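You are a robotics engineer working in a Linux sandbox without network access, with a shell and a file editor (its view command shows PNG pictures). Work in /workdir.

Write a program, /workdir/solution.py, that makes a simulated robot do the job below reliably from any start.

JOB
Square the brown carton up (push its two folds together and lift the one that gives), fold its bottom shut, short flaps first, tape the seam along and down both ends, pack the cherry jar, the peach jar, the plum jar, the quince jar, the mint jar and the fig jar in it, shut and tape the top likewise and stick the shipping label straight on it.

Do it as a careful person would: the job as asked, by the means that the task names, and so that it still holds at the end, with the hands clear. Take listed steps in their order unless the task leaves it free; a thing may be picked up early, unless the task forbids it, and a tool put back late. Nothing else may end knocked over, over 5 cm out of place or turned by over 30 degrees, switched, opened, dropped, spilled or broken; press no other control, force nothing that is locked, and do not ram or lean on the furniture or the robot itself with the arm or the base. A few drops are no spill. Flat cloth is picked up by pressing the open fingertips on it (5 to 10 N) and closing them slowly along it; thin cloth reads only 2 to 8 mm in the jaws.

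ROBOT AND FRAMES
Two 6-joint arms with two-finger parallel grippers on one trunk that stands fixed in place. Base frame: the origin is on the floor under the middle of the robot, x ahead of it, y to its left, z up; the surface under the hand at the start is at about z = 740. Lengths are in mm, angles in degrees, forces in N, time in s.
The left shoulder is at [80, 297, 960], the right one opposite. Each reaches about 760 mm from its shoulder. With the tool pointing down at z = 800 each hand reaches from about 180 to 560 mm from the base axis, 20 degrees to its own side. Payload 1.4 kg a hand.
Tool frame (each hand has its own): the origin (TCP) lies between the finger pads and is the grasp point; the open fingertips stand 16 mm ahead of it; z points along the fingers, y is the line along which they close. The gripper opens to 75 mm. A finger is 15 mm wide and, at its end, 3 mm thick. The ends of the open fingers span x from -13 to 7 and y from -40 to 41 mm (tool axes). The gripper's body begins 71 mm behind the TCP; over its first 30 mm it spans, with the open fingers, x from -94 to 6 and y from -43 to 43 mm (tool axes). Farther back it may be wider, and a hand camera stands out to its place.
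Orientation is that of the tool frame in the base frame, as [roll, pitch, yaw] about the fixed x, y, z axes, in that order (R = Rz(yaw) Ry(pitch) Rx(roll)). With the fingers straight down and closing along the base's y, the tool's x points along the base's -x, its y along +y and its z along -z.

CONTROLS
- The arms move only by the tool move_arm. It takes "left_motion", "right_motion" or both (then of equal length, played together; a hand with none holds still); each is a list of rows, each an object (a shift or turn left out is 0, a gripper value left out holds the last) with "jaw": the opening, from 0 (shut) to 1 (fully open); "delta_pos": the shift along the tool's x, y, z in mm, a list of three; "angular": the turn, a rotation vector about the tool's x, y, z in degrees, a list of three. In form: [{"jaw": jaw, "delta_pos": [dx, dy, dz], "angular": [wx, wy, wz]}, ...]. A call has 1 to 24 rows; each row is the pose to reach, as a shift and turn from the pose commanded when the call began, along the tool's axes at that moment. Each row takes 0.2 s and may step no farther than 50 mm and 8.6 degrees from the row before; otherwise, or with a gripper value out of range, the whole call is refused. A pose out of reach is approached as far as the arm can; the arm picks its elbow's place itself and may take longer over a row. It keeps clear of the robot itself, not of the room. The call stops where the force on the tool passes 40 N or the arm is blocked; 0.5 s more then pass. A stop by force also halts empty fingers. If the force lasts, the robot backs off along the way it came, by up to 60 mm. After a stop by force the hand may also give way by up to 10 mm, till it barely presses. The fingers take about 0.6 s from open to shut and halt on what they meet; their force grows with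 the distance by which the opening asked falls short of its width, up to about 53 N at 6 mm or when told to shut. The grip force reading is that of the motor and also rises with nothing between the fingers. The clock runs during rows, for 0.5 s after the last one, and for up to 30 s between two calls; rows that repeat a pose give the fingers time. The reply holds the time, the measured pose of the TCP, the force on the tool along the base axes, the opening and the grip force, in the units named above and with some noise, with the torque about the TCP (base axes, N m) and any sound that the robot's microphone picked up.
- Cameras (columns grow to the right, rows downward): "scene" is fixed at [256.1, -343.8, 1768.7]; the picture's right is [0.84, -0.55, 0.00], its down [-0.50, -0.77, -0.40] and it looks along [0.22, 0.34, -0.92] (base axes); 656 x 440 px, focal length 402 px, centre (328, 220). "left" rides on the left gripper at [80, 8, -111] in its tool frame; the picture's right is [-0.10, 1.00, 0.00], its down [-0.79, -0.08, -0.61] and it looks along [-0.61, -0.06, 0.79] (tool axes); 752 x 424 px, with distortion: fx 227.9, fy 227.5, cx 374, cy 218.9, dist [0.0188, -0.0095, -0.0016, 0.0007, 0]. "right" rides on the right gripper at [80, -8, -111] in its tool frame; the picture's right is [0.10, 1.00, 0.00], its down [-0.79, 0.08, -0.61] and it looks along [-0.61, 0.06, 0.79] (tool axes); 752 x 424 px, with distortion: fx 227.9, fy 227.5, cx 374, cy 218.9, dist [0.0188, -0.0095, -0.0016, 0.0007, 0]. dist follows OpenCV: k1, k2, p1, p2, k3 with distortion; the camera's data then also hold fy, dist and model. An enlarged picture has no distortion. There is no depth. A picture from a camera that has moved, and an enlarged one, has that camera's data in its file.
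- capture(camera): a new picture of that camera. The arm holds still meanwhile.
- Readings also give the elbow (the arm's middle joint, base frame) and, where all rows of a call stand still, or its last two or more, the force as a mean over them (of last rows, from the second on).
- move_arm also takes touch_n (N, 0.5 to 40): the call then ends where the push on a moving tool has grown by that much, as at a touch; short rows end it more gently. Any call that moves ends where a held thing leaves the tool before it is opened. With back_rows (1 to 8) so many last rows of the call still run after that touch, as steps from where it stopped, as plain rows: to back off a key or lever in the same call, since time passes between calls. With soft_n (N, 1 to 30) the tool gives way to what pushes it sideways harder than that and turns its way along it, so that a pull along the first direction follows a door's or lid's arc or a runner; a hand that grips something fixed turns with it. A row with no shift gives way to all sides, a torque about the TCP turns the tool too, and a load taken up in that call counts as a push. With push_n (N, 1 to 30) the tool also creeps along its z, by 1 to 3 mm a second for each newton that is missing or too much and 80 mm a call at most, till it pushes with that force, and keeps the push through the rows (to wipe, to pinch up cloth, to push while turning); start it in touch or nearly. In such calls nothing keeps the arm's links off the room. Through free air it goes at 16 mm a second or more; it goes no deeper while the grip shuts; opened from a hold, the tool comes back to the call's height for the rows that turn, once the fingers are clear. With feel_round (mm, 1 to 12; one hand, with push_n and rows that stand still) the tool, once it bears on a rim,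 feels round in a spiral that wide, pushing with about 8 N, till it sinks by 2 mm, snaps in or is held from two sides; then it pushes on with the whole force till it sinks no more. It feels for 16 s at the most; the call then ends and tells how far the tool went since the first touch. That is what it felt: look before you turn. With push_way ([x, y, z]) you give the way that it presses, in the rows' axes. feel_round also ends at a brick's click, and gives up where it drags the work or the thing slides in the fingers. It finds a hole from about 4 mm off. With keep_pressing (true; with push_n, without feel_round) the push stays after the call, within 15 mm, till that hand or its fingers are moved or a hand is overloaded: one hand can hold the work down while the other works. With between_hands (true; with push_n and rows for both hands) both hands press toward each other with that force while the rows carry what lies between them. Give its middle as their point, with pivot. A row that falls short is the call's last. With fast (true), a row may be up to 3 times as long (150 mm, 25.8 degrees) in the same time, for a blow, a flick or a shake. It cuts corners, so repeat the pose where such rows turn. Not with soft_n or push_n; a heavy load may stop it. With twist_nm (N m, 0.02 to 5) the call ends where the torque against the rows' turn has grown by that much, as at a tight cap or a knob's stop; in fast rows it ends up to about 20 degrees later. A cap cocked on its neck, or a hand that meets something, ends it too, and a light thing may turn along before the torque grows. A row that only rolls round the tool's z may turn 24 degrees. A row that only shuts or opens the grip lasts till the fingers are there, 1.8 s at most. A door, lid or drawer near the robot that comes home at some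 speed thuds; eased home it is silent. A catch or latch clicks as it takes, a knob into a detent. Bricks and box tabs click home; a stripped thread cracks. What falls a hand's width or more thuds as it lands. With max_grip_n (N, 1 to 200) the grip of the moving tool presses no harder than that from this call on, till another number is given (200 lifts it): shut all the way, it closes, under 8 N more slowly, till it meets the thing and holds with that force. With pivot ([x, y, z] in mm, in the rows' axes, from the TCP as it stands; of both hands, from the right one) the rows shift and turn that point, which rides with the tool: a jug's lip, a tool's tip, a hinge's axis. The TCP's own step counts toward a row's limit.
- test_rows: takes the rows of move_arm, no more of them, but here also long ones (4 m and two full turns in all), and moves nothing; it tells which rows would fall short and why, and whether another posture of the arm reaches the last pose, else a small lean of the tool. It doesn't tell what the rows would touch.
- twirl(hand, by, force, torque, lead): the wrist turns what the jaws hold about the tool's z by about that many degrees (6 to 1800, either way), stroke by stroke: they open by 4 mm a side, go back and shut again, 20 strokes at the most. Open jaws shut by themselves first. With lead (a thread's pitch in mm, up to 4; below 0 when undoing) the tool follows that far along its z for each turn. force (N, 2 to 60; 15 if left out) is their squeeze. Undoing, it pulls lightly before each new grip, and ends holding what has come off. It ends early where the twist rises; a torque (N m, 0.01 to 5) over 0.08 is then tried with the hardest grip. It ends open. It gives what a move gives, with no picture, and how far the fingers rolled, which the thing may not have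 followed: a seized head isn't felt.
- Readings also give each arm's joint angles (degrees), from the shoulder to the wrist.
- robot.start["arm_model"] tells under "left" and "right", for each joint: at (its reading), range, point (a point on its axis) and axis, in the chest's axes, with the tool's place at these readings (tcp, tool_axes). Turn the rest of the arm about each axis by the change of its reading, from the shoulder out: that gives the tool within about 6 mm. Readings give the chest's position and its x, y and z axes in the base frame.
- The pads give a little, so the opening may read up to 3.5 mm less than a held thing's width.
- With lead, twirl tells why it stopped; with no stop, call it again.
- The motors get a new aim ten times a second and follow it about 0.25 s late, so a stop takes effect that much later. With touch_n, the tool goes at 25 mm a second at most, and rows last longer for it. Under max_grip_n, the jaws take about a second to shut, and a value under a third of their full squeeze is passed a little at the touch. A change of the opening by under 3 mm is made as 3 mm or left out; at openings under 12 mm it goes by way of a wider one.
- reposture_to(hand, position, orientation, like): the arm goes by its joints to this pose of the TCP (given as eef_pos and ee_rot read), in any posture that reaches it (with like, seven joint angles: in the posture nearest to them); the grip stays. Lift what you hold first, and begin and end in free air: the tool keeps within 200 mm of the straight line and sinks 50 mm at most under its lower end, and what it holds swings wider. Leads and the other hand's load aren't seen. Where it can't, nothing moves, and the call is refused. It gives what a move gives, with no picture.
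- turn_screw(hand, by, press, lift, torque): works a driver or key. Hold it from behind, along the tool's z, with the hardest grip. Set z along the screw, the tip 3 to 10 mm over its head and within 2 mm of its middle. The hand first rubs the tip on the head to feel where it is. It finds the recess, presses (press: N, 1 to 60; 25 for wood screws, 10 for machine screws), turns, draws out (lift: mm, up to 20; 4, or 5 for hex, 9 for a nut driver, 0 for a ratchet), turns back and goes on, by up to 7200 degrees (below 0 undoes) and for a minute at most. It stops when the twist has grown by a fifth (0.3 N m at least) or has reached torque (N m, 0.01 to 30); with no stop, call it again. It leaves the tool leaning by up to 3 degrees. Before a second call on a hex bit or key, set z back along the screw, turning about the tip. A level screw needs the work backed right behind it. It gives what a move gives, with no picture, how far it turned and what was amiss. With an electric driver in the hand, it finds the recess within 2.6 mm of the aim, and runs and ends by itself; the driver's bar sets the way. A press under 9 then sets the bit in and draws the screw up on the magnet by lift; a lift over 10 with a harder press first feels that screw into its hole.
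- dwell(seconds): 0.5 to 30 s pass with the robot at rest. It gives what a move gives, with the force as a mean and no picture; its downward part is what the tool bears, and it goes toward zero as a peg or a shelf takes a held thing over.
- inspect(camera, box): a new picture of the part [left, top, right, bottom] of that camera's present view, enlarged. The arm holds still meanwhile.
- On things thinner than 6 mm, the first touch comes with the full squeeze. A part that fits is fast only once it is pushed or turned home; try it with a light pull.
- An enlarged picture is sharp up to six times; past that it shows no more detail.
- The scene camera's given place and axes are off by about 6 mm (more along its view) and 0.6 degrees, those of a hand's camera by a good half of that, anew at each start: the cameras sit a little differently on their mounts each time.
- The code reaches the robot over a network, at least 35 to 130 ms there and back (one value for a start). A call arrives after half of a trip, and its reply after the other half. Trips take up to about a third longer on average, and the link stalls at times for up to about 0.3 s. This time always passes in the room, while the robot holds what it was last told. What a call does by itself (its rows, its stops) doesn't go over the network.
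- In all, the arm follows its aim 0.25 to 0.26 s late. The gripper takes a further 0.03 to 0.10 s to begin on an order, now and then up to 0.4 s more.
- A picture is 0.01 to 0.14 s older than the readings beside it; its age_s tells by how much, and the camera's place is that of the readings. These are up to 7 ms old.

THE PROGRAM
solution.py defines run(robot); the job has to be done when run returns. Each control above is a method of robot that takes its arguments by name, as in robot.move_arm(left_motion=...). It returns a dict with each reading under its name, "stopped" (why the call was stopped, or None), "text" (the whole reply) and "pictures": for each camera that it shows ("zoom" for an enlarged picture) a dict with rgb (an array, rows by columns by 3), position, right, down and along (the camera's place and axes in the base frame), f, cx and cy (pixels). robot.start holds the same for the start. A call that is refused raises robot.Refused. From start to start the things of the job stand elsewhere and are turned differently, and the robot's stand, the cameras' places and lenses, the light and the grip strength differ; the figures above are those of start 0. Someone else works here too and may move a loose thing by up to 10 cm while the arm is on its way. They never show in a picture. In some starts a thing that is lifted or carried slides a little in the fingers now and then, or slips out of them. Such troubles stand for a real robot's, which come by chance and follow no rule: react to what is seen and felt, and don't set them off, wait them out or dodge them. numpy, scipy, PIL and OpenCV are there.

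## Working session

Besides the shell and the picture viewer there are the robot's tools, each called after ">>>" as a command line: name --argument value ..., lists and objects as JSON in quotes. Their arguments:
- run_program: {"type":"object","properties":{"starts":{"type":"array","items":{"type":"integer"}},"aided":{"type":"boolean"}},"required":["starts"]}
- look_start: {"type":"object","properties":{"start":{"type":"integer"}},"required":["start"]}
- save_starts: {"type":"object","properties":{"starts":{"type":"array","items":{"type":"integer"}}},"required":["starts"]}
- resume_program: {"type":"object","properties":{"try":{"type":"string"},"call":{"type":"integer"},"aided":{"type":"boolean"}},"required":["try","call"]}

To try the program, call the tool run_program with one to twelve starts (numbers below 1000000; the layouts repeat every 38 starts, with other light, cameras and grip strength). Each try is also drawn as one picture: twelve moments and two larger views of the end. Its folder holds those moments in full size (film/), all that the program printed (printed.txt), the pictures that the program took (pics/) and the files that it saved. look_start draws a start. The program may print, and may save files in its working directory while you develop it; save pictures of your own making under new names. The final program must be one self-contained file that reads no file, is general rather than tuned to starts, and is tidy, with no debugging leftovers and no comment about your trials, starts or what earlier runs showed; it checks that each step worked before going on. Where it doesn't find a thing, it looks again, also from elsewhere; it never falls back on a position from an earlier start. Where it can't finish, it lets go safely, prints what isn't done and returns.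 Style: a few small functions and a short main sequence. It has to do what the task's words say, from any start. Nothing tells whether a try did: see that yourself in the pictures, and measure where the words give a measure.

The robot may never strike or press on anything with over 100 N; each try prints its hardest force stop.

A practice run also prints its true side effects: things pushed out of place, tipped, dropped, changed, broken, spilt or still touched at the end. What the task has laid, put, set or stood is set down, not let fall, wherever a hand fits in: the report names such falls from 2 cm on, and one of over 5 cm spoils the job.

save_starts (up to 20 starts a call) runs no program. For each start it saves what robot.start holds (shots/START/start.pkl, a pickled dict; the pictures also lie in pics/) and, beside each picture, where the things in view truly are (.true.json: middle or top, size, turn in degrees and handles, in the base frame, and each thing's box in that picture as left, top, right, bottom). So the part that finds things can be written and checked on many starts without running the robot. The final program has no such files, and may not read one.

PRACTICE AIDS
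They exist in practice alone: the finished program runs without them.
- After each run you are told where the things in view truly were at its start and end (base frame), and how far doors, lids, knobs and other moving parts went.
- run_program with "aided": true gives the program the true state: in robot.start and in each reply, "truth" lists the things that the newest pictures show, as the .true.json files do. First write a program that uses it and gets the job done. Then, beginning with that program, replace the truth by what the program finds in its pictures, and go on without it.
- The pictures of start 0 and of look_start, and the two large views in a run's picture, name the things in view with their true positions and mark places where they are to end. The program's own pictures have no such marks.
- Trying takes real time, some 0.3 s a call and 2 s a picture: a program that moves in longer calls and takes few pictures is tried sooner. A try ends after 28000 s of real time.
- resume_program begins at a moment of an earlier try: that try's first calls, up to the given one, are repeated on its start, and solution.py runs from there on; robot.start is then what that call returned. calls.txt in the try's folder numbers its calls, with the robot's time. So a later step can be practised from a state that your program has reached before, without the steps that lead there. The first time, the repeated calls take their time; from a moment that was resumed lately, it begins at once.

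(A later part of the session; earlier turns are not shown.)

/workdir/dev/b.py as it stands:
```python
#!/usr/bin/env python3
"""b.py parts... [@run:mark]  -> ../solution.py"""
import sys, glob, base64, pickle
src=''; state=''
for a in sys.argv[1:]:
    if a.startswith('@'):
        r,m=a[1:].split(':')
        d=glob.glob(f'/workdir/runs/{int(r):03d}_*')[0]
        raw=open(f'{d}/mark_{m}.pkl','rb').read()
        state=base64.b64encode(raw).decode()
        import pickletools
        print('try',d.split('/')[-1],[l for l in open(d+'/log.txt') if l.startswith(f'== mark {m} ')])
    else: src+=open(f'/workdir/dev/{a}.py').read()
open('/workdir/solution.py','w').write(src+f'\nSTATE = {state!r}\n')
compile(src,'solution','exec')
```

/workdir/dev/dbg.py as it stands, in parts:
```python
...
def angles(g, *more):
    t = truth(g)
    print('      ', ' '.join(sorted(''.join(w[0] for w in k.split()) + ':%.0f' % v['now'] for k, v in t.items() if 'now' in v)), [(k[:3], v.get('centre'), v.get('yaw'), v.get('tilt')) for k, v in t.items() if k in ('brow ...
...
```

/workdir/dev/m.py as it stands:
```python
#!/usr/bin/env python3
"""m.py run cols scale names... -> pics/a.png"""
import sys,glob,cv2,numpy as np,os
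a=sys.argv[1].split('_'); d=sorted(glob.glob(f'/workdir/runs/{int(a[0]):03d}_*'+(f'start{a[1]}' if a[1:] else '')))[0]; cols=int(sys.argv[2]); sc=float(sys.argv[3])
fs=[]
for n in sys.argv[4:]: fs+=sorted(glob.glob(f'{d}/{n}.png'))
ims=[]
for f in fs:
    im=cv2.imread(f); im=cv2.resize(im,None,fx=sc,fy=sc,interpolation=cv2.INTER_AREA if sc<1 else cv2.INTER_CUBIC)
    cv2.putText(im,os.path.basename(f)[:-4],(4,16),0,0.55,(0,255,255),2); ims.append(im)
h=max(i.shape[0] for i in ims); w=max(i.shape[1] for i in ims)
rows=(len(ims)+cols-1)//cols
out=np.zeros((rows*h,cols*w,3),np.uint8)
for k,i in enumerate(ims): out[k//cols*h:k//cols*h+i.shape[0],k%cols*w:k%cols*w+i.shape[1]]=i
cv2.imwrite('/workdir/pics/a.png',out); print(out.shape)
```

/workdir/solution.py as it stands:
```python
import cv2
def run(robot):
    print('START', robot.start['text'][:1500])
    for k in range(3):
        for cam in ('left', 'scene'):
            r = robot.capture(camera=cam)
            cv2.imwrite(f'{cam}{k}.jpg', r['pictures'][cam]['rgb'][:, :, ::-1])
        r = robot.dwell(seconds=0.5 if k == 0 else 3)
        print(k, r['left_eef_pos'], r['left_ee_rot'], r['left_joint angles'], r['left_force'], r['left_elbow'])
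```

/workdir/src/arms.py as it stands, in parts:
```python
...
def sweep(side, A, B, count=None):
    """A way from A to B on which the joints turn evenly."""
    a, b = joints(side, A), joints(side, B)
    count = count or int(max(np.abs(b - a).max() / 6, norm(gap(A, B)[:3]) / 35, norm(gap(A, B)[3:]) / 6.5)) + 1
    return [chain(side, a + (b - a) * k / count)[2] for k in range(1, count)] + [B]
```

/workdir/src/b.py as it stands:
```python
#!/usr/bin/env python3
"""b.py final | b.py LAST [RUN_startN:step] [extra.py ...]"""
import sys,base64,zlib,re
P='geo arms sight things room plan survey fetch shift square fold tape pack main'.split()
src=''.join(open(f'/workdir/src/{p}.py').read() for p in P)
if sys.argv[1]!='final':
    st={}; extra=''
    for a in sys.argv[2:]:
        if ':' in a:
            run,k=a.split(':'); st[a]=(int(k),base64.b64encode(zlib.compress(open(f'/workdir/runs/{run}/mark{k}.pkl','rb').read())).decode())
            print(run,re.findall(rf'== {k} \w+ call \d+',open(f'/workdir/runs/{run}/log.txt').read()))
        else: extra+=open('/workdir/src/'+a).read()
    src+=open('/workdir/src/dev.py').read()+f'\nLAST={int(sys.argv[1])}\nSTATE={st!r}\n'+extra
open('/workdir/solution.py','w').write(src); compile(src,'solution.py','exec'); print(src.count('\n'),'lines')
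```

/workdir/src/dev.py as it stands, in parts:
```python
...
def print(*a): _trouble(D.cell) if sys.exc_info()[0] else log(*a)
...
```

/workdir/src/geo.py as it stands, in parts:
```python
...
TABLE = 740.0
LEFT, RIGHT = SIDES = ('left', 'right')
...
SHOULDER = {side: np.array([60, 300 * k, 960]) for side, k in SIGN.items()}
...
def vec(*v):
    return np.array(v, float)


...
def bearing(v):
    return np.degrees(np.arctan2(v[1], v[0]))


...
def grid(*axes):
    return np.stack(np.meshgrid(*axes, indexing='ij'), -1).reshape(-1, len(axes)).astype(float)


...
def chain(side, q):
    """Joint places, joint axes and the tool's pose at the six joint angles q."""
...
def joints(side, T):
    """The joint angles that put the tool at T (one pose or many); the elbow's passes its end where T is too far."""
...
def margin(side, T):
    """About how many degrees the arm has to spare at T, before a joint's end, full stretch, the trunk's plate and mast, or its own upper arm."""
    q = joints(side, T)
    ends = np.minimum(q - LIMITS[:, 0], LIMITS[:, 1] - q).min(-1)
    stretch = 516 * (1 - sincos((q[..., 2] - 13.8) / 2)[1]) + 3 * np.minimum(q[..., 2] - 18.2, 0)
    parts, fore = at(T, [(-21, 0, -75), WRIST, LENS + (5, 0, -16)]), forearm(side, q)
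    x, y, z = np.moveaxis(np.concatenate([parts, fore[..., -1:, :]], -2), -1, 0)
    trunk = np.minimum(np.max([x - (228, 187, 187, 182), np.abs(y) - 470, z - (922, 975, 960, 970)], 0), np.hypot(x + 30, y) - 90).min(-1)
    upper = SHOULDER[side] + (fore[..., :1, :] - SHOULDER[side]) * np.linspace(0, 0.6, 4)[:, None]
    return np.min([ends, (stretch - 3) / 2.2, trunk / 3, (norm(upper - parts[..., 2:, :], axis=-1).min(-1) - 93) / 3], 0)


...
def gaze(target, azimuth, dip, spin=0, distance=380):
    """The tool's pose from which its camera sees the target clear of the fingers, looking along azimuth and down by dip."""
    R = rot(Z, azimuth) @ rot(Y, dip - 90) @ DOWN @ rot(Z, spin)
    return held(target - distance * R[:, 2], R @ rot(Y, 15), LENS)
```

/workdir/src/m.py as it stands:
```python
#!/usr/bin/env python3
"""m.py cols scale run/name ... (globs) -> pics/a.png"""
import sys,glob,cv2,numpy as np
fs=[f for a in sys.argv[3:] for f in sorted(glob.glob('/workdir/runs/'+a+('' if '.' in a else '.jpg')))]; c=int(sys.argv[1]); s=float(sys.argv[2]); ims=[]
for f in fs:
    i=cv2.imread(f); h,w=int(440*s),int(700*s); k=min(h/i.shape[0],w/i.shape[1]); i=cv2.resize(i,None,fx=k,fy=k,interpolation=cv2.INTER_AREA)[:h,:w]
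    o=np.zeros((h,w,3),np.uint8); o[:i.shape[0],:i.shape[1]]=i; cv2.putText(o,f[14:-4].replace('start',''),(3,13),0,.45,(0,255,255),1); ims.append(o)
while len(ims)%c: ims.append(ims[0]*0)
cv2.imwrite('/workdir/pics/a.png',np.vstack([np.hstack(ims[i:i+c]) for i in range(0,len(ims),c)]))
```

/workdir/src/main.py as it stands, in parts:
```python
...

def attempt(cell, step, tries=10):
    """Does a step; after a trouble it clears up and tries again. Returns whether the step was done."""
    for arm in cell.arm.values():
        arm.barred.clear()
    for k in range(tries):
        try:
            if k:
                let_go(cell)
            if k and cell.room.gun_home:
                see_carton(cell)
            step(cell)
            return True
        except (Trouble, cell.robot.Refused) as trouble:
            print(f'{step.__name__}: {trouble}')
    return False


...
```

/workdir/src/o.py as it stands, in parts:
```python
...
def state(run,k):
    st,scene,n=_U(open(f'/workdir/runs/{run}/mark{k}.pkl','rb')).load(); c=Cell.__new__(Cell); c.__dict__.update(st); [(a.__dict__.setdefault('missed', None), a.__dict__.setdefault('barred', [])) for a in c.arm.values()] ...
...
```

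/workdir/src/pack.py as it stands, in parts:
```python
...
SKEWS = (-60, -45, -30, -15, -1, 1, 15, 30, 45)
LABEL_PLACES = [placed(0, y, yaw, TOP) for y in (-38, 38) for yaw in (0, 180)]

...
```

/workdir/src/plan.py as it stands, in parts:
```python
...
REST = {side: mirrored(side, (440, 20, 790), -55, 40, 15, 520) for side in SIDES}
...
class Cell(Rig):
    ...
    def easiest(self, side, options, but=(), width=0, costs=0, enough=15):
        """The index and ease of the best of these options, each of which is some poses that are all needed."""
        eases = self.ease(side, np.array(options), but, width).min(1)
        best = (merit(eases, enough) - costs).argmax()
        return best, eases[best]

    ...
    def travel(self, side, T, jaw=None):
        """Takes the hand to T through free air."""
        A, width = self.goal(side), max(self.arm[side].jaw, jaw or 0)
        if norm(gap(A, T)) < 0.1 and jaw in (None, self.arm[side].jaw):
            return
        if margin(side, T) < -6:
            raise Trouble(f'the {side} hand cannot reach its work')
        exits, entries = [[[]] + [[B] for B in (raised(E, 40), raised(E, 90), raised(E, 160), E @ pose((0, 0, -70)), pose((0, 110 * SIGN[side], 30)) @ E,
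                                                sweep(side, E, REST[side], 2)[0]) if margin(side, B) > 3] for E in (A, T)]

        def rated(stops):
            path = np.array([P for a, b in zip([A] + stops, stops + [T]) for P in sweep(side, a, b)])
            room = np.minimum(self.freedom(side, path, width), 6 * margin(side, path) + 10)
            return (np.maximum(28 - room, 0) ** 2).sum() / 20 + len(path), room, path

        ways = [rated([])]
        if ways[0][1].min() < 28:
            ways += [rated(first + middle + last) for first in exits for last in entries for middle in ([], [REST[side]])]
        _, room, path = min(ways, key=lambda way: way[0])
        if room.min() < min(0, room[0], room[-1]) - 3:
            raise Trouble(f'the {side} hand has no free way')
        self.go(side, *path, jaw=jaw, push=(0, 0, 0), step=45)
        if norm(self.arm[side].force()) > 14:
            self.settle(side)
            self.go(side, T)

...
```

>>> resume_program --try "133_start107" --call 192

```text
start 107: the program ran to its end; ended at 368 s after 9 calls; force stops 0; side effects: none; picture: runs/134_start107/film.png
truly, at the start (base frame, mm): cherry jar middle [387.0, 243.0, 770.0], turned -21.0 degrees; brown carton inside top [468.0, 39.0, 818.0], turned -80.0 degrees; peach jar middle [287.0, 246.0, 770.0], turned 68.0 degrees; plum jar middle [432.0, 375.0, 770.0], turned 108.0 degrees; quince jar middle [567.0, 218.0, 770.0], turned 20.0 degrees; mint jar middle [651.0, 327.0, 770.0], turned -160.0 degrees; fig jar middle [539.0, 438.0, 770.0], turned 44.0 degrees; shipping label middle [530.0, -473.0, 815.0], turned -108.0 degrees; brown carton front bottom flap middle [424.0, 31.0, 742.0], turned to 0.0 degrees (shut 90.0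, open 0.0); brown carton left bottom flap middle [422.0, 67.0, 748.0], turned to 0.0 degrees (shut 90.0, open 0.0); brown carton back bottom flap middle [450.0, -116.0, 751.0], turned to 0.0 degrees (shut 90.0, open 0.0); brown carton left wall middle [501.0, 80.0, 748.0], turned to 2.0 degrees (shut 90.0, open 0.0); brown carton back wall middle [532.0, -102.0, 751.0], turned to 178.0 degrees (shut 90.0, open 0.0); brown carton left top flap middle [580.0, 94.0, 748.0], turned to 0.0 degrees (shut 90.0, open 0.0); brown carton front top flap middle [590.0, 60.0, 742.0], turned to 0.0 degrees (shut 90.0, open 0.0); red tape gun middle [465.0, -307.0, 769.0], turned -3.0 degrees
truly, at the end (base frame, mm): brown carton middle [519.0, 27.0, 742.0], turned -81.0 degrees; cherry jar middle [369.0, 428.0, 770.0], turned 18.0 degrees; brown carton inside top [480.0, 21.0, 818.0], turned -81.0 degrees; peach jar middle [302.0, 501.0, 770.0], turned 103.0 degrees; plum jar middle [432.0, 375.0, 770.0], turned 108.0 degrees; quince jar middle [314.0, 592.0, 770.0], turned -16.0 degrees; mint jar middle [382.0, 545.0, 770.0], turned 143.0 degrees; fig jar middle [434.0, 454.0, 770.0], turned -38.0 degrees; shipping label middle [530.0, -473.0, 815.0], turned -108.0 degrees; brown carton back bottom flap middle [461.0, -134.0, 751.0], turned to 0.0 degrees (shut 90.0, open 0.0); brown carton right bottom flap middle [471.0, -168.0, 744.0], turned to 0.0 degrees (shut 90.0, open 0.0); brown carton left bottom flap middle [435.0, 49.0, 748.0], turned to 0.0 degrees (shut 90.0, open 0.0); brown carton front bottom flap middle [437.0, 14.0, 742.0], turned to 0.1 degrees (shut 90.0, open 0.0); brown carton left wall middle [514.0, 62.0, 748.0], turned to 2.0 degrees (shut 90.0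, open 0.0); brown carton back wall middle [544.0, -120.0, 751.0], turned to 178.0 degrees (shut 90.0, open 0.0)
truly, parts that move: brown carton front bottom flap turns from 90 (shut) to 0 (open) degrees: 0 at the start, 0 to 0.1 on the way, 0.1 at the end; brown carton left bottom flap turns from 90 (shut) to 0 (open) degrees: 0 at the start, 0 to 0 on the way, 0 at the end; brown carton back bottom flap turns from 90 (shut) to 0 (open) degrees: 0 at the start, 0 to 0 on the way, 0 at the end; brown carton left wall turns from 90 (shut) to 0 (open) degrees: 2 at the start, 2 to 2 on the way, 2 at the end; brown carton back wall turns from 90 (shut) to 0 (open) degrees: 178 at the start, 178 to 178 on the way, 178 at the end; brown carton left top flap turns from 90 (shut) to 0 (open) degrees: 0 at the start, 0 to 0 on the way, 0 at the end; brown carton front top flap turns from 90 (shut) to 0 (open) degrees: 0 at the start, 0 to 0.1 on the way, 0.1 at the end; brown carton back top flap turns from 90 (shut) to 0 (open) degrees: 0 at the start, 0 to 0 on the way, 0 at the end
START time_s: 359.2
left_eef_pos: [261.8, 238.6, 1058.9]
left_ee_rot: [171.7, 28.6, 112.0]
left_force: [-1.8, -0.7, -3.8]
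left_ft_torque: [-0.04, -0.04, 0.03]
left_grip_width: 0.0
left_grip_force: 38.4
left_joint angles: [11.5, -26.0, 0.0, 107.6, 74.6, 71.7, -50.5]
left_elbow: [-33.9, 319.0, 1197.1]
right_eef_pos: [259.8, -223.6, 1075.3]
right_ee_rot: [-166.6, 32.5, -105.9]
right_force: [0.9, 1.4, -0.7]
right_ft_torque: [0.01, -0.01, 0.03]
right_grip_width: 0.0
right_grip_force: 41.7
right_joint angles: [14.7, -29.4, 0.0, 107.4, 72.4, 70.7, -50.3]
right_elbow: [-45.9, -328.0, 1190.0]
left joints allow a turn about the tool's z of: [70.0, -190.0]
chest position: [-0.0, -0.0, 959.9]
chest axes: [[1.0, 0.0, 0.0], [0.0, 1.0, 0.0], [0.0, 0.0, 1.0]]
stops so far: 1
stopped in row 16 (left hand): the arm was blocked; the commanded pose is now the measured one
0 [263.2, 238.4, 1058.4] [171.7, 28.6, 112.0] [11.5, -25.7, 0.0, 107.6, 74.4, 71.7, -50.5] [-1.1, -0.7, -3.0] [-33.1, 318.9, 1198.0]
1 [260.1, 238.8, 1057.3] [172.4, 28.1, 112.3] [11.5, -25.7, 0.0, 107.7, 75.1, 71.7, -50.5] [-2.4, -1.2, -2.9] [-33.1, 318.9, 1198.0]
2 [261.1, 238.6, 1058.9] [172.1, 28.3, 112.2] [11.5, -25.7, 0.0, 107.3, 75.1, 71.7, -50.5] [-1.1, -0.7, -3.7] [-33.1, 318.9, 1198.0]
```

```bash
cd /workdir && src/m.py 3 0.9 134_start107/{left0,left1,left2,scene0,scene1,scene2}
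```

```text
(no output)
```

View /workdir/pics/a.png

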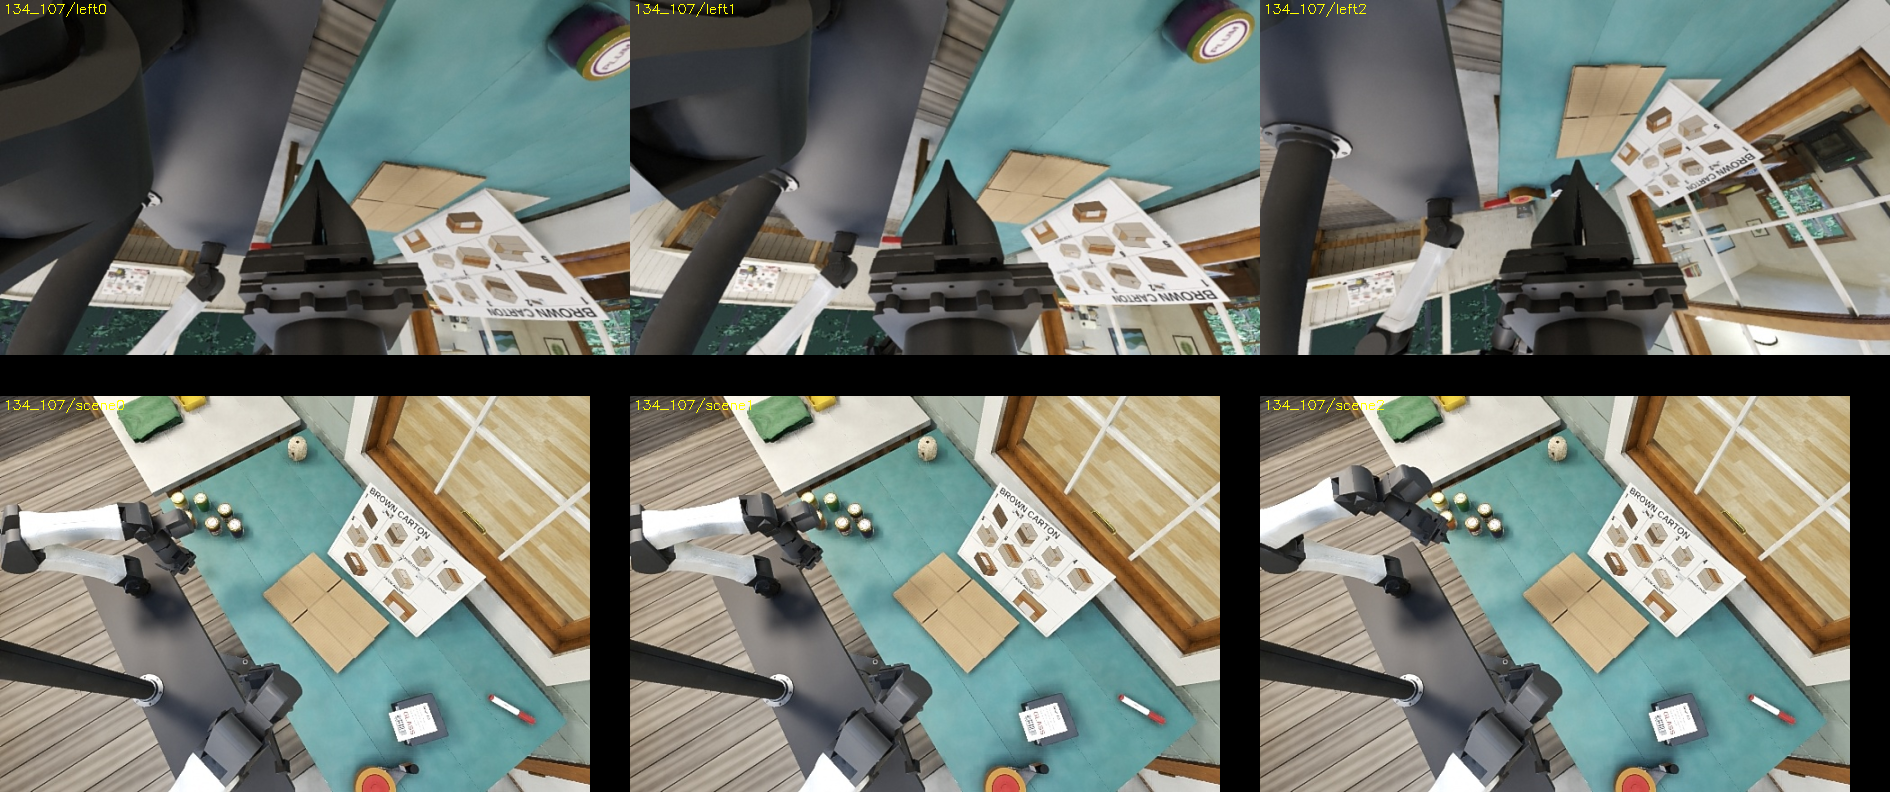

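```bash
cd /workdir/src && OMP_NUM_THREADS=1 python3 - <<'E'
from o import *
c=state('108_start22',8)
A=chain(LEFT,vec(-59,-35,140,71,67,-81))[2]
for qb in (vec(11,-32,139,70,115,83),vec(6,-45,144,68,114,61)):
    B=chain(LEFT,qb)[2]
    for P in sweep(LEFT,A,B)[::3]:
        cam=at(P,LENS+(5,0,-16)); print(joints(LEFT,P).round(),P[:3,3].round(),cam.round(),'m %.1f'%margin(LEFT,P),'cam-base %.0f'%norm(cam[:2]-(60,300)), 'tip-base %.0f'%norm(P[:2,3]-(60,300)))
    print()
print('REST',at(REST[LEFT],LENS+(5,0,-16)))
for spot in ((280,325),(221,368),(205,330),(240,250),(330,300)):
  for dist in (290,380):
    Ts=[]
    for skew in (-50,0,50):
        target=vec(*spot,TABLE+30); azimuth = bearing(target - SHOULDER[LEFT]) + skew
        ways = grid((-30, 0, 30), (70, 60, 50, 40), (-40, 0, 40), (0, 80))
        options = [[gaze(target, azimuth + aside, dip, spin, dist + more)] for aside, dip, spin, more in ways]
        k,e=c.easiest(LEFT, options, costs=np.abs(ways - (0, 50, 0, 0)) @ (0.02, 0.2, 0.02, 0.05)); Ts.append(options[k][0])
    print(spot,dist,[T[:3,3].round().tolist() for T in Ts],'path margins',[round(float(margin(LEFT,np.array(sweep(LEFT,a,b))).min()),1) for a,b in zip(Ts,Ts[1:])])
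E
grep -n "look_round\|\.look(" *.py | grep -v "^e[0-9]\|^x[0-9]\|^dev\|^w.py" | cut -c1-190
```

```text
[-57. -35. 140.  71.  69. -75.] [147. 394. 926.] [  30.  439. 1013.] m 17.0 cam-base 142 tip-base 128
[-49. -35. 140.  71.  74. -58.] [144. 380. 926.] [  31.  409. 1024.] m 12.3 cam-base 113 tip-base 116
[-42. -34. 140.  71.  79. -40.] [142. 367. 926.] [  36.  377. 1036.] m 2.3 cam-base 81 tip-base 106
[-34. -34. 140.  71.  84. -22.] [143. 355. 927.] [  46.  345. 1045.] m -6.9 cam-base 47 tip-base 99
[-27. -34. 140.  71.  89.  -5.] [146. 345. 928.] [  59.  311. 1049.] m -12.6 cam-base 11 tip-base 97
[-19. -33. 139.  70.  94.  13.] [152. 335. 928.] [  76.  279. 1048.] m -10.9 cam-base 27 tip-base 99
[-12. -33. 139.  70. 100.  30.] [161. 326. 927.] [  95.  248. 1040.] m -3.1 cam-base 63 tip-base 105
[ -4. -33. 139.  70. 105.  48.] [173. 319. 926.] [ 116.  221. 1029.] m 7.1 cam-base 97 tip-base 114
[  3. -32. 139.  70. 110.  65.] [187. 311. 925.] [ 139.  198. 1016.] m 16.0 cam-base 129 tip-base 127
[ 11. -32. 139.  70. 115.  83.] [203. 304. 927.] [ 164.  179. 1005.] m 15.1 cam-base 160 tip-base 143

[-56. -35. 140.  71.  69. -75.] [147. 394. 926.] [  29.  438. 1013.] m 17.1 cam-base 142 tip-base 128
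[-48. -37. 141.  71.  75. -57.] [142. 380. 925.] [  29.  407. 1024.] m 11.8 cam-base 111 tip-base 115
[-40. -38. 141.  70.  81. -40.] [139. 368. 926.] [  32.  374. 1034.] m 1.6 cam-base 79 tip-base 104
[-32. -39. 142.  70.  87. -22.] [139. 357. 926.] [  38.  340. 1039.] m -8.5 cam-base 46 tip-base 98
[-24. -40. 142.  69.  92.  -4.] [142. 348. 926.] [  48.  306. 1038.] m -15.9 cam-base 14 tip-base 95
[-16. -42. 143.  69.  98.  14.] [149. 339. 926.] [  60.  275. 1032.] m -15.1 cam-base 25 tip-base 97
[ -8. -43. 143.  69. 104.  31.] [158. 332. 925.] [  76.  246. 1021.] m -6.8 cam-base 56 tip-base 103
[  1. -44. 144.  68. 110.  49.] [171. 325. 926.] [  95.  221. 1009.] m 2.0 cam-base 86 tip-base 114

REST [ 204.1  357.3 1134.5]
(280, 325) 290 [[231.0, 371.0, 925.0], [223.0, 316.0, 929.0], [243.0, 269.0, 925.0]] path margins [15.5, -11.0]
(280, 325) 380 [[159.0, 354.0, 994.0], [182.0, 334.0, 1007.0], [168.0, 269.0, 994.0]] path margins [7.1, -7.3]
(221, 368) 290 [[161.0, 399.0, 925.0], [197.0, 340.0, 935.0], [201.0, 304.0, 925.0]] path margins [10.6, -12.9]
(221, 368) 380 [[137.0, 364.0, 1013.0], [184.0, 352.0, 1023.0], [159.0, 311.0, 1013.0]] path margins [1.2, 1.2]
(205, 330) 290 [[165.0, 401.0, 918.0], [155.0, 285.0, 925.0], [197.0, 249.0, 918.0]] path margins [-13.2, 7.8]
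(205, 330) 380 [[165.0, 336.0, 1023.0], [165.0, 322.0, 1023.0], [170.0, 309.0, 1023.0]] path margins [-1.1, -1.2]
(240, 250) 290 [[212.0, 311.0, 925.0], [203.0, 243.0, 935.0], [185.0, 212.0, 925.0]] path margins [13.6, -11.0]
(240, 250) 380 [[172.0, 299.0, 1013.0], [181.0, 310.0, 1013.0], [156.0, 243.0, 1013.0]] path margins [2.8, -2.5]
(330, 300) 290 [[287.0, 351.0, 925.0], [272.0, 333.0, 925.0], [287.0, 249.0, 925.0]] path margins [14.8, 3.0]
(330, 300) 380 [[213.0, 343.0, 994.0], [222.0, 362.0, 994.0], [213.0, 257.0, 994.0]] path margins [14.6, -0.8]
fetch.py:8:        view = cell.look(side, vec(*thing.state[:2], TABLE + 40), distance) if distance else cell.view(side)
fetch.py:16:    views = cell.look_round(side, jar.state, 290)
fetch.py:30:    found = spotted_gun([cell.look(side, vec(x, y, TABLE + 40), 400) for x, y in ((280, -560), (520, -560), (520, -200), (280, -200))])
fetch.py:91:        views = cell.look_round(side, np.mean([jar.state for jar in jars], 0), 380)
pack.py:92:    return refind([cell.look(RIGHT, at(label.pose(), (0, 0, 75)), 260)], label)
plan.py:128:    def look_round(self, side, spot, distance):
plan.py:130:        return [self.look(side, vec(*spot[:2], TABLE + 30), distance, skew, 50) for skew in (-50, 0, 50)]
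survey.py:103:            views.append(cell.look(side, carton.pose()[:3, 3], 400))
y3.py:5:    refind([cell.look(RIGHT, at(label.pose(), (0, 0, 75)), 260)], label)
```

```bash
cd /workdir/src && OMP_NUM_THREADS=1 python3 - <<'E'
from o import *
c=state('108_start22',8)
rec=[]
c.go=lambda side,*path,**k: rec.append(path)
a=c.arm[LEFT]; a.jaw=75; a.force=lambda: np.zeros(3)
for qb in (vec(11,-32,139,70,115,83),vec(6,-45,144,68,114,61)):
    a.goal=chain(LEFT,vec(-59,-35,140,71,67,-81))[2]
    c.travel(LEFT,chain(LEFT,qb)[2])
    for P in rec[-1][::2]:
        cam=at(P,LENS+(5,0,-16)); print(joints(LEFT,P).round(),P[:3,3].round(),cam.round(),'m %.1f'%margin(LEFT,P))
    print()
E
sed -n '478,524p' /workdir/runs/133_start98/calls.txt | tr '\n' ';'
```

```text
[-53. -34. 137.  71.  67. -79.] [164. 398. 939.] [  48.  453. 1021.] m 16.9
[-42. -33. 131.  71.  67. -74.] [195. 387. 963.] [  84.  454. 1043.] m 16.8
[-30. -32. 126.  71.  68. -69.] [224. 367. 987.] [ 119.  446. 1065.] m 16.6
[-19. -30. 120.  72.  68. -64.] [ 249.  337. 1013.] [ 151.  429. 1085.] m 16.4
[ -7. -29. 114.  72.  68. -60.] [ 267.  300. 1039.] [ 178.  405. 1106.] m 16.3
[  4. -28. 109.  72.  69. -55.] [ 275.  257. 1065.] [ 197.  374. 1125.] m 16.1
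[ 10. -27. 107.  72.  71. -47.] [ 269.  238. 1069.] [ 190.  354. 1129.] m 16.1
[ 10. -28. 110.  72.  75. -35.] [ 258.  245. 1053.] [ 163.  344. 1121.] m 16.3
[ 10. -28. 113.  72.  79. -23.] [ 247.  251. 1038.] [ 140.  328. 1115.] m 15.0
[ 10. -29. 116.  71.  83. -11.] [ 237.  255. 1024.] [ 122.  309. 1109.] m 8.5
[ 10. -29. 119.  71.  87.   0.] [ 229.  260. 1010.] [ 110.  288. 1103.] m 4.8
[ 10. -30. 122.  71.  91.  12.] [221. 263. 998.] [ 103.  265. 1095.] m 4.4
[ 11. -30. 125.  71.  95.  24.] [215. 267. 985.] [ 103.  242. 1085.] m 7.0
[ 11. -30. 127.  71.  99.  36.] [211. 272. 973.] [ 107.  221. 1073.] m 11.5
[ 11. -31. 130.  71. 103.  48.] [208. 278. 960.] [ 117.  204. 1059.] m 15.3
[ 11. -31. 133.  70. 107.  59.] [205. 285. 948.] [ 130.  190. 1042.] m 17.7
[ 11. -32. 136.  70. 111.  71.] [204. 293. 937.] [ 146.  182. 1024.] m 17.8
[ 11. -32. 139.  70. 115.  83.] [203. 304. 927.] [ 164.  179. 1005.] m 15.1

[-53. -34. 137.  71.  67. -79.] [164. 398. 939.] [  48.  453. 1021.] m 16.9
[-42. -33. 131.  71.  67. -74.] [195. 387. 963.] [  84.  454. 1043.] m 16.8
[-30. -32. 126.  71.  68. -69.] [224. 367. 987.] [ 119.  446. 1065.] m 16.6
[-19. -30. 120.  72.  68. -64.] [ 249.  337. 1013.] [ 151.  429. 1085.] m 16.4
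[ -7. -29. 114.  72.  68. -60.] [ 267.  300. 1039.] [ 178.  405. 1106.] m 16.3
[  4. -28. 109.  72.  69. -55.] [ 275.  257. 1065.] [ 197.  374. 1125.] m 16.1
[ 10. -28. 107.  72.  71. -47.] [ 267.  240. 1071.] [ 187.  356. 1131.] m 15.8
[  9. -30. 110.  73.  76. -36.] [ 253.  251. 1057.] [ 156.  348. 1125.] m 15.4
[  9. -31. 113.  73.  80. -24.] [ 239.  261. 1045.] [ 129.  335. 1120.] m 14.8
[  9. -33. 116.  73.  85. -13.] [ 227.  269. 1034.] [ 107.  318. 1115.] m 7.9
[  8. -34. 119.  74.  89.  -2.] [ 216.  276. 1023.] [  91.  298. 1109.] m 3.4
[  8. -36. 122.  74.  94.  10.] [ 206.  283. 1012.] [  82.  277. 1101.] m 1.8
[  7. -38. 124.  75.  98.  21.] [ 198.  290. 1002.] [  79.  257. 1091.] m 3.0
[  7. -39. 127.  75. 103.  33.] [191. 297. 991.] [  81.  238. 1079.] m 6.4
[  7. -41. 130.  75. 107.  44.] [186. 306. 981.] [  90.  222. 1065.] m 9.1
[  6. -43. 133.  76. 112.  55.] [183. 315. 972.] [ 102.  211. 1050.] m 11.9
[  6. -44. 139.  72. 114.  61.] [182. 320. 948.] [ 110.  207. 1022.] m 9.7

478 905.4 s reposture_to;479 906.6 s move_arm;480 908.1 s move_arm;481 909.3 s move_arm;482 910.6 s move_arm;483 911.8 s move_arm;484 913.0 s move_arm;485 913.0 s capture;486 913.8 s move_arm;487 914.6 s reposture_to;488 914.6 s capture;489 916.0 s move_arm;490 916.8 s reposture_to;491 918.0 s move_arm;492 919.6 s move_arm;493 920.7 s move_arm;494 922.1 s move_arm;495 923.4 s move_arm;496 924.5 s move_arm;497 924.6 s capture;498 925.5 s move_arm;499 925.6 s capture;500 927.0 s move_arm;501 927.8 s reposture_to;502 929.0 s move_arm;503 930.5 s move_arm;504 931.7 s move_arm;505 933.0 s move_arm;506 934.3 s move_arm;507 935.5 s move_arm;508 935.5 s capture;509 936.5 s move_arm;510 937.3 s reposture_to;511 937.3 s capture;512 938.7 s move_arm;513 939.5 s reposture_to;514 940.2 s reposture_to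;515 941.4 s move_arm;516 942.9 s move_arm;517 944.1 s move_arm;518 945.4 s move_arm;519 946.6 s move_arm;520 947.9 s move_arm;521 948.0 s capture;522 948.8 s move_arm;523 949.6 s reposture_to;524 950.7 s move_arm;
```

```bash
cd /workdir/src && grep -n "class StuckLabel" -A16 things.py room.py | cut -c1-200; ./e <<'E'
sub('geo.py', '''full stretch, the trunk's plate and mast, or its own upper arm."""''', '''full stretch, the trunk's plate and mast, or its own shoulder and upper arm."""''')
sub('geo.py', '''    return np.min([ends, (stretch - 3) / 2.2, trunk / 3, (norm(upper - parts[..., 2:, :], axis=-1).min(-1) - 93) / 3], 0)''',
'''    own = np.minimum(norm(upper - parts[..., 2:, :], axis=-1).min(-1) - 93, norm(T[..., :3, 3] - SHOULDER[side], axis=-1) - 120)
    return np.min([ends, (stretch - 3) / 2.2, trunk / 3, own / 3], 0)''')
sub('plan.py', '''        """Takes the hand to T through free air."""''', '''        """Takes the hand to T through free air. From near full stretch it goes slowly and then waits, since the arm may trail far behind its readings."""''')
sub('plan.py', '''        self.go(side, *path, jaw=jaw, push=(0, 0, 0), step=45)''', '''        step, hold = (18, 15) if self.arm[side].angles[2] < 45 else (45, 0)
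        self.go(side, *path, jaw=jaw, push=(0, 0, 0), step=step, hold=hold)''')
sub('pack.py', '''for y in (-38, 38) for yaw''', '''for y in (-32, 32) for yaw''')
sub('main.py', '''def attempt(cell, step, tries=10):''', '''def attempt(cell, step, tries=14):''')
E
OMP_NUM_THREADS=1 python3 - <<'E'
from o import *
c=state('108_start22',8)
for spot in ((280,325),(221,368),(205,330),(240,250),(330,300),(230,430)):
  for dist in (290,380):
    Ts=[];es=[]
    for skew in (-50,0,50):
        target=vec(*spot,TABLE+30); azimuth = bearing(target - SHOULDER[LEFT]) + skew
        ways = grid((-30, 0, 30), (70, 60, 50, 40), (-40, 0, 40), (0, 80))
        options = [[gaze(target, azimuth + aside, dip, spin, dist + more)] for aside, dip, spin, more in ways]
        k,e=c.easiest(LEFT, options, costs=np.abs(ways - (0, 50, 0, 0)) @ (0.02, 0.2, 0.02, 0.05)); Ts.append(options[k][0]); es.append(round(e))
    rec=[]; c.go=lambda side,*path,**k: rec.append(path)
    a=c.arm[LEFT]; a.jaw=75; a.force=lambda: np.zeros(3); ms=[]
    for A,B in zip([REST[LEFT]]+Ts,Ts+[REST[LEFT]]):
        a.goal=A
        try: c.travel(LEFT,B); ms.append(round(float(margin(LEFT,np.array(rec[-1])).min()),1))
        except Trouble as t: ms.append(str(t))
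    print(spot,dist,[T[:3,3].round().astype(int).tolist() for T in Ts],es,'path margins',ms)
E
grep -n "SURVEY\|mirrored" survey.py | cut -c1-220
```

```text
things.py:104:class StuckLabel(Label):
things.py-105-    """The label on the top of the shut carton."""
things.py-106-    shape = Label.shape + 20.5 * Z
things.py-107-
things.py-108-
things.py-109-class Board(Thing):
things.py-110-    """The leaning sheet of instructions behind the work."""
things.py-111-    name, colour, shape = 'instruction sheet', 'white', [np.array([(0, 210, 0), (0, -210, 0), (135, -210, 265), (135, 210, 265)])]
things.py-112-    parts = [solid((0, -210, 0), (120, 210, 297), 0, pose((0, 0, 0), rot(Y, 27)))]
things.py-113-
things.py-114-
things.py-115-class Carton:
things.py-116-    """The carton. Its own axes: x along the seam, z along the tube. Walls and flaps count -y, +x, +y, -x.
things.py-117-
things.py-118-    Its state is x, y, yaw, the walls' corner angle, and how far the four flaps at +z and the four at -z are bent in.
things.py-119-    """
things.py-120-    name, colour, swing, fewest = 'carton', 'card', 40, 40
(280, 325) 290 [[231, 371, 925], [223, 316, 929], [243, 269, 925]] [15, 15, 15] path margins [14.8, 15.5, 2.3, 7.4]
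(280, 325) 380 [[198, 345, 1013], [203, 359, 1013], [205, 288, 1013]] [9, 8, 9] path margins [8.7, 7.6, 6.0, 6.1]
(221, 368) 290 [[168, 430, 918], [211, 369, 939], [229, 286, 918]] [15, 9, 15] path margins [14.9, 8.8, 5.4, 7.2]
(221, 368) 380 [[180, 366, 1023], [184, 352, 1023], [191, 340, 1023]] [2, 2, 2] path margins [1.5, 1.6, 1.5, 2.3]
(205, 330) 290 [[165, 401, 918], [198, 323, 939], [197, 249, 918]] [11, 4, 11] path margins [10.6, 2.6, 5.7, 5.5]
(205, 330) 380 [[165, 336, 1023], [165, 322, 1023], [170, 309, 1023]] [-1, -1, -1] path margins [-1.2, -1.1, -1.2, -0.1]
(240, 250) 290 [[237, 332, 918], [230, 248, 939], [195, 181, 918]] [15, 11, 15] path margins [14.9, 4.2, 12.9, 8.1]
(240, 250) 380 [[207, 274, 1023], [181, 310, 1013], [200, 247, 1023]] [3, 3, 3] path margins [2.6, 2.6, 2.6, 3.6]
(330, 300) 290 [[287, 351, 925], [272, 333, 925], [287, 249, 925]] [15, 15, 15] path margins [14.8, 14.8, 3.0, 11.9]
(330, 300) 380 [[213, 343, 994], [222, 362, 994], [213, 257, 994]] [13, 15, 13] path margins [13.2, 14.6, 3.4, 5.3]
(230, 430) 290 [[165, 445, 925], [220, 429, 939], [227, 363, 925]] [15, 16, 15] path margins [14.8, 16.4, 3.9, 6.8]
(230, 430) 380 [[150, 405, 1013], [198, 352, 1013], [185, 359, 1013]] [8, 7, 8] path margins [7.7, 6.7, 7.0, 5.4]
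34:        cell.go(side, *sweep(side, cell.goal(side), mirrored(side, *way)), step=45)
```

```bash
cd /workdir/src && (for s in 19 26 31; do (OMP_NUM_THREADS=1 OPENBLAS_NUM_THREADS=1 timeout 200 python3 dry.py 1 $s 2>&1 | tail -3) & done; wait); ./b.py final && cp ../solution.py final_135.txt && diff final_133.txt final_135.txt | cut -c1-200
```

```text
 69 138s 3d17 4c15 5c6 5c9 7h18 7h19 7h14 8c19 9c13 10c7 | 
 64 139s 3d17 4c18 5c9 7h18 7h19 7h14 8c15 9c13 10c7 10c7 | 
 19 141s 3d9 4c18 5c6 7h18 7h17 7h14 8c18 9c13 10c7 10c7 | peel_labelr:-2
2233 lines
164c164
<     """About how many degrees the arm has to spare at T, before a joint's end, full stretch, the trunk's plate and mast, or its own upper arm."""
---
>     """About how many degrees the arm has to spare at T, before a joint's end, full stretch, the trunk's plate and mast, or its own shoulder and upper arm."""
172c172,173
<     return np.min([ends, (stretch - 3) / 2.2, trunk / 3, (norm(upper - parts[..., 2:, :], axis=-1).min(-1) - 93) / 3], 0)
---
>     own = np.minimum(norm(upper - parts[..., 2:, :], axis=-1).min(-1) - 93, norm(T[..., :3, 3] - SHOULDER[side], axis=-1) - 120)
>     return np.min([ends, (stretch - 3) / 2.2, trunk / 3, own / 3], 0)
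994c995
<         """Takes the hand to T through free air."""
---
>         """Takes the hand to T through free air. From near full stretch it goes slowly and then waits, since the arm may trail far behind its readings."""
1014c1015,1016
<         self.go(side, *path, jaw=jaw, push=(0, 0, 0), step=45)
---
>         step, hold = (18, 15) if self.arm[side].angles[2] < 45 else (45, 0)
>         self.go(side, *path, jaw=jaw, push=(0, 0, 0), step=step, hold=hold)
2071c2073
< LABEL_PLACES = [placed(0, y, yaw, TOP) for y in (-38, 38) for yaw in (0, 180)]
---
> LABEL_PLACES = [placed(0, y, yaw, TOP) for y in (-32, 32) for yaw in (0, 180)]
2206c2208
< def attempt(cell, step, tries=10):
---
> def attempt(cell, step, tries=14):
```

>>> run_program --starts '[107,98,117,118,119,120,121,122,123,124,125,126]'

```text
start 107: the program ran to its end; ended at 1445 s after 729 calls; force stops 0; side effects: none; picture: runs/135_start107/film.png
truly, at the start (base frame, mm): cherry jar middle [387.0, 243.0, 770.0], turned -21.0 degrees; brown carton inside top [468.0, 39.0, 818.0], turned -80.0 degrees; peach jar middle [287.0, 246.0, 770.0], turned 68.0 degrees; plum jar middle [432.0, 375.0, 770.0], turned 108.0 degrees; quince jar middle [567.0, 218.0, 770.0], turned 20.0 degrees; mint jar middle [651.0, 327.0, 770.0], turned -160.0 degrees; fig jar middle [539.0, 438.0, 770.0], turned 44.0 degrees; shipping label middle [530.0, -473.0, 815.0], turned -108.0 degrees; brown carton front bottom flap middle [424.0, 31.0, 742.0], turned to 0.0 degrees (shut 90.0, open 0.0); brown carton left bottom flap middle [422.0, 67.0, 748.0], turned to 0.0 degrees (shut 90.0, open 0.0); brown carton back bottom flap middle [450.0, -116.0, 751.0], turned to 0.0 degrees (shut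 90.0, open 0.0); brown carton left wall middle [501.0, 80.0, 748.0], turned to 2.0 degrees (shut 90.0, open 0.0); brown carton back wall middle [532.0, -102.0, 751.0], turned to 178.0 degrees (shut 90.0, open 0.0); brown carton left top flap middle [580.0, 94.0, 748.0], turned to 0.0 degrees (shut 90.0, open 0.0); brown carton front top flap middle [590.0, 60.0, 742.0], turned to 0.0 degrees (shut 90.0, open 0.0); red tape gun middle [465.0, -307.0, 769.0], turned -3.0 degrees
truly, at the end (base frame, mm): brown carton middle [502.0, 51.0, 787.0], turned -40.0 degrees; shipping label middle [442.0, -44.0, 835.0], turned -131.0 degrees; brown carton left top flap middle [400.0, 38.0, 829.0], turned to 89.9 degrees (shut 90.0, open 0.0); brown carton back top flap middle [433.0, -42.0, 833.0], turned to 90.2 degrees (shut 90.0, open 0.0); brown carton left wall middle [369.0, 61.0, 787.0], turned to 87.5 degrees (shut 90.0, open 0.0); brown carton back wall middle [409.0, -72.0, 787.0], turned to 92.5 degrees (shut 90.0, open 0.0); brown carton front top flap middle [478.0, 21.0, 833.0], turned to 90.2 degrees (shut 90.0, open 0.0); brown carton right top flap middle [511.0, -59.0, 829.0], turned to 89.9 degrees (shut 90.0, open 0.0); red tape gun middle [469.0, -308.0, 769.0], turned -3.0 degrees; brown carton right wall middle [542.0, -82.0, 787.0], turned to 87.5 degrees (shut 90.0, open 0.0)
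truly, parts that move: brown carton front bottom flap turns from 90 (shut) to 0 (open) degrees: 0 at the start, 0 to 90.4 on the way, 90.1 at the end; brown carton left bottom flap turns from 90 (shut) to 0 (open) degrees: 0 at the start, 0 to 148.8 on the way, 89.7 at the end; brown carton back bottom flap turns from 90 (shut) to 0 (open) degrees: 0 at the start, -39.5 to 90.4 on the way, 90 at the end; brown carton left wall turns from 90 (shut) to 0 (open) degrees: 2 at the start, 2 to 135 on the way, 87.5 at the end; brown carton back wall turns from 90 (shut) to 0 (open) degrees: 178 at the start, 45 to 178 on the way, 92.5 at the end; brown carton left top flap turns from 90 (shut) to 0 (open) degrees: 0 at the start, -1.4 to 105.7 on the way, 89.9 at the end; brown carton front top flap turns from 90 (shut) to 0 (open) degrees: 0 at the start, -4.9 to 90.3 on the way, 90.2 at the end; brown carton right bottom flap turns from 90 (shut) to 0 (open) degrees: -0 at the start, -0 to 151.3 on the way, 89.7 at the end

start 98: the program ran to its end; ended at 1544 s after 774 calls; force stops 0; side effects: none; picture: runs/135_start98/film.png
truly, at the start (base frame, mm): brown carton middle [340.0, 10.0, 742.0], turned -90.0 degrees; cherry jar middle [418.0, 389.0, 770.0], turned -39.0 degrees; brown carton inside top [300.0, 10.0, 818.0], turned -90.0 degrees; peach jar middle [244.0, 246.0, 770.0], turned -80.0 degrees; plum jar middle [536.0, 202.0, 770.0], turned -174.0 degrees; quince jar middle [280.0, 325.0, 770.0], turned -24.0 degrees; mint jar middle [446.0, 301.0, 770.0], turned 9.0 degrees; fig jar middle [514.0, -36.0, 770.0], turned -65.0 degrees; shipping label middle [425.0, -490.0, 815.0], turned -90.0 degrees; brown carton back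 bottom flap middle [256.0, -140.0, 751.0], turned to 0.0 degrees (shut 90.0, open 0.0); brown carton front bottom flap middle [256.0, 10.0, 742.0], turned to 0.0 degrees (shut 90.0, open 0.0); brown carton back wall middle [340.0, -140.0, 751.0], turned to 178.0 degrees (shut 90.0, open 0.0); brown carton left bottom flap middle [260.0, 45.0, 748.0], turned to 0.0 degrees (shut 90.0, open 0.0); brown carton left wall middle [340.0, 45.0, 748.0], turned to 2.0 degrees (shut 90.0, open 0.0); brown carton back top flap middle [424.0, -140.0, 751.0], turned to 0.0 degrees (shut 90.0, open 0.0); brown carton front top flap middle [424.0, 10.0, 742.0], turned to 0.0 degrees (shut 90.0, open 0.0)
truly, at the end (base frame, mm): brown carton middle [499.0, -91.0, 787.0], turned -50.0 degrees; shipping label middle [412.0, -156.0, 835.0], turned 40.0 degrees; brown carton back top flap middle [414.0, -169.0, 833.0], turned to 90.1 degrees (shut 90.0, open 0.0); brown carton back wall middle [385.0, -193.0, 787.0], turned to 92.6 degrees (shut 90.0, open 0.0); brown carton left top flap middle [396.0, -84.0, 829.0], turned to 89.9 degrees (shut 90.0, open 0.0); brown carton right top flap middle [487.0, -200.0, 829.0], turned to 89.9 degrees (shut 90.0, open 0.0); brown carton front top flap middle [469.0, -115.0, 833.0], turned to 90.2 degrees (shut 90.0, open 0.0); red tape gun middle [356.0, -345.0, 769.0], turned 8.0 degrees; brown carton left wall middle [370.0, -56.0, 787.0], turned to 87.4 degrees (shut 90.0, open 0.0); brown carton right wall middle [513.0, -228.0, 787.0], turned to 87.4 degrees (shut 90.0, open 0.0); label feeder middle [451.0, -490.0, 777.0], turned -90.0 degrees
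truly, parts that move: brown carton back bottom flap turns from 90 (shut) to 0 (open) degrees: 0 at the start, -40.6 to 90.3 on the way, 90 at the end; brown carton front bottom flap turns from 90 (shut) to 0 (open) degrees: 0 at the start, 0 to 90.4 on the way, 90 at the end; brown carton back wall turns from 90 (shut) to 0 (open) degrees: 178 at the start, 45 to 178 on the way, 92.6 at the end; brown carton left bottom flap turns from 90 (shut) to 0 (open) degrees: 0 at the start, 0 to 146.9 on the way, 89.7 at the end; brown carton left wall turns from 90 (shut) to 0 (open) degrees: 2 at the start, 2 to 135 on the way, 87.4 at the end; brown carton back top flap turns from 90 (shut) to 0 (open) degrees: 0 at the start, -5 to 90.3 on the way, 90.1 at the end; brown carton front top flap turns from 90 (shut) to 0 (open) degrees: 0 at the start, -2.6 to 90.3 on the way, 90.2 at the end; brown carton left top flap turns from 90 (shut) to 0 (open) degrees: 0 at the start, -0.9 to 105.7 on the way, 89.9 at the end
pack_jars: the jar is not in the fingers

start 117: the program ran to its end; ended at 1490 s after 739 calls; force stops 0; side effects: none; picture: runs/135_start117/film.png
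truly, at the start (base frame, mm): cherry jar middle [352.0, 228.0, 770.0], turned -20.0 degrees; brown carton inside top [461.0, 93.0, 818.0], turned -91.0 degrees; peach jar middle [437.0, 300.0, 770.0], turned 79.0 degrees; plum jar middle [456.0, 453.0, 770.0], turned 93.0 degrees; quince jar middle [668.0, 302.0, 770.0], turned 87.0 degrees; mint jar middle [417.0, 375.0, 770.0], turned -76.0 degrees; fig jar middle [521.0, 274.0, 770.0], turned -95.0 degrees; shipping label middle [479.0, -476.0, 815.0], turned -70.0 degrees; brown carton back bottom flap middle [414.0, -56.0, 751.0], turned to 0.0 degrees (shut 90.0, open 0.0); brown carton left bottom flap middle [421.0, 129.0, 748.0], turned to 0.0 degrees (shut 90.0, open 0.0); brown carton front bottom flap middle [417.0, 94.0, 742.0], turned to 0.0 degrees (shut 90.0, open 0.0); brown carton back wall middle [498.0, -58.0, 751.0], turned to 178.0 degrees (shut 90.0, open 0.0); brown carton left wall middle [501.0, 127.0, 748.0], turned to 2.0 degrees (shut 90.0, open 0.0); brown carton left top flap middle [581.0, 126.0, 748.0], turned to 0.0 degrees (shut 90.0, open 0.0); brown carton back top flap middle [581.0, -59.0, 751.0], turned to 0.0 degrees (shut 90.0, open 0.0); brown carton front top flap middle [584.0, 91.0, 742.0], turned to 0.0 degrees (shut 90.0, open 0.0)
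truly, at the end (base frame, mm): brown carton middle [531.0, 46.0, 787.0], turned -36.0 degrees; shipping label middle [469.0, -42.0, 835.0], turned 54.0 degrees; brown carton left top flap middle [429.0, 27.0, 829.0], turned to 89.9 degrees (shut 90.0, open 0.0); brown carton back top flap middle [467.0, -50.0, 833.0], turned to 90.2 degrees (shut 90.0, open 0.0); brown carton left wall middle [397.0, 48.0, 787.0], turned to 88.3 degrees (shut 90.0, open 0.0); brown carton back wall middle [444.0, -81.0, 787.0], turned to 91.7 degrees (shut 90.0, open 0.0); red tape gun middle [498.0, -287.0, 769.0], turned 12.0 degrees; brown carton front top flap middle [509.0, 15.0, 833.0], turned to 90.2 degrees (shut 90.0, open 0.0); brown carton right top flap middle [547.0, -62.0, 829.0], turned to 89.9 degrees (shut 90.0, open 0.0); brown carton right wall middle [578.0, -84.0, 787.0], turned to 88.3 degrees (shut 90.0, open 0.0); label feeder middle [503.0, -467.0, 777.0], turned -70.0 degrees
truly, parts that move: brown carton back bottom flap turns from 90 (shut) to 0 (open) degrees: 0 at the start, -42.5 to 90.4 on the way, 90 at the end; brown carton left bottom flap turns from 90 (shut) to 0 (open) degrees: 0 at the start, 0 to 149.2 on the way, 89.7 at the end; brown carton front bottom flap turns from 90 (shut) to 0 (open) degrees: 0 at the start, 0 to 90.4 on the way, 90 at the end; brown carton back wall turns from 90 (shut) to 0 (open) degrees: 178 at the start, 45 to 178 on the way, 91.7 at the end; brown carton left wall turns from 90 (shut) to 0 (open) degrees: 2 at the start, 2 to 135 on the way, 88.3 at the end; brown carton left top flap turns from 90 (shut) to 0 (open) degrees: 0 at the start, -0.4 to 105.5 on the way, 89.9 at the end; brown carton back top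 flap turns from 90 (shut) to 0 (open) degrees: 0 at the start, -2.5 to 90.3 on the way, 90.2 at the end; brown carton front top flap turns from 90 (shut) to 0 (open) degrees: 0 at the start, -3 to 90.3 on the way, 90.2 at the end
clear_jars: something stands where the jar is to go

start 118: the program ran to its end; ended at 1543 s after 833 calls; force stops 0; side effects: none; picture: runs/135_start118/film.png
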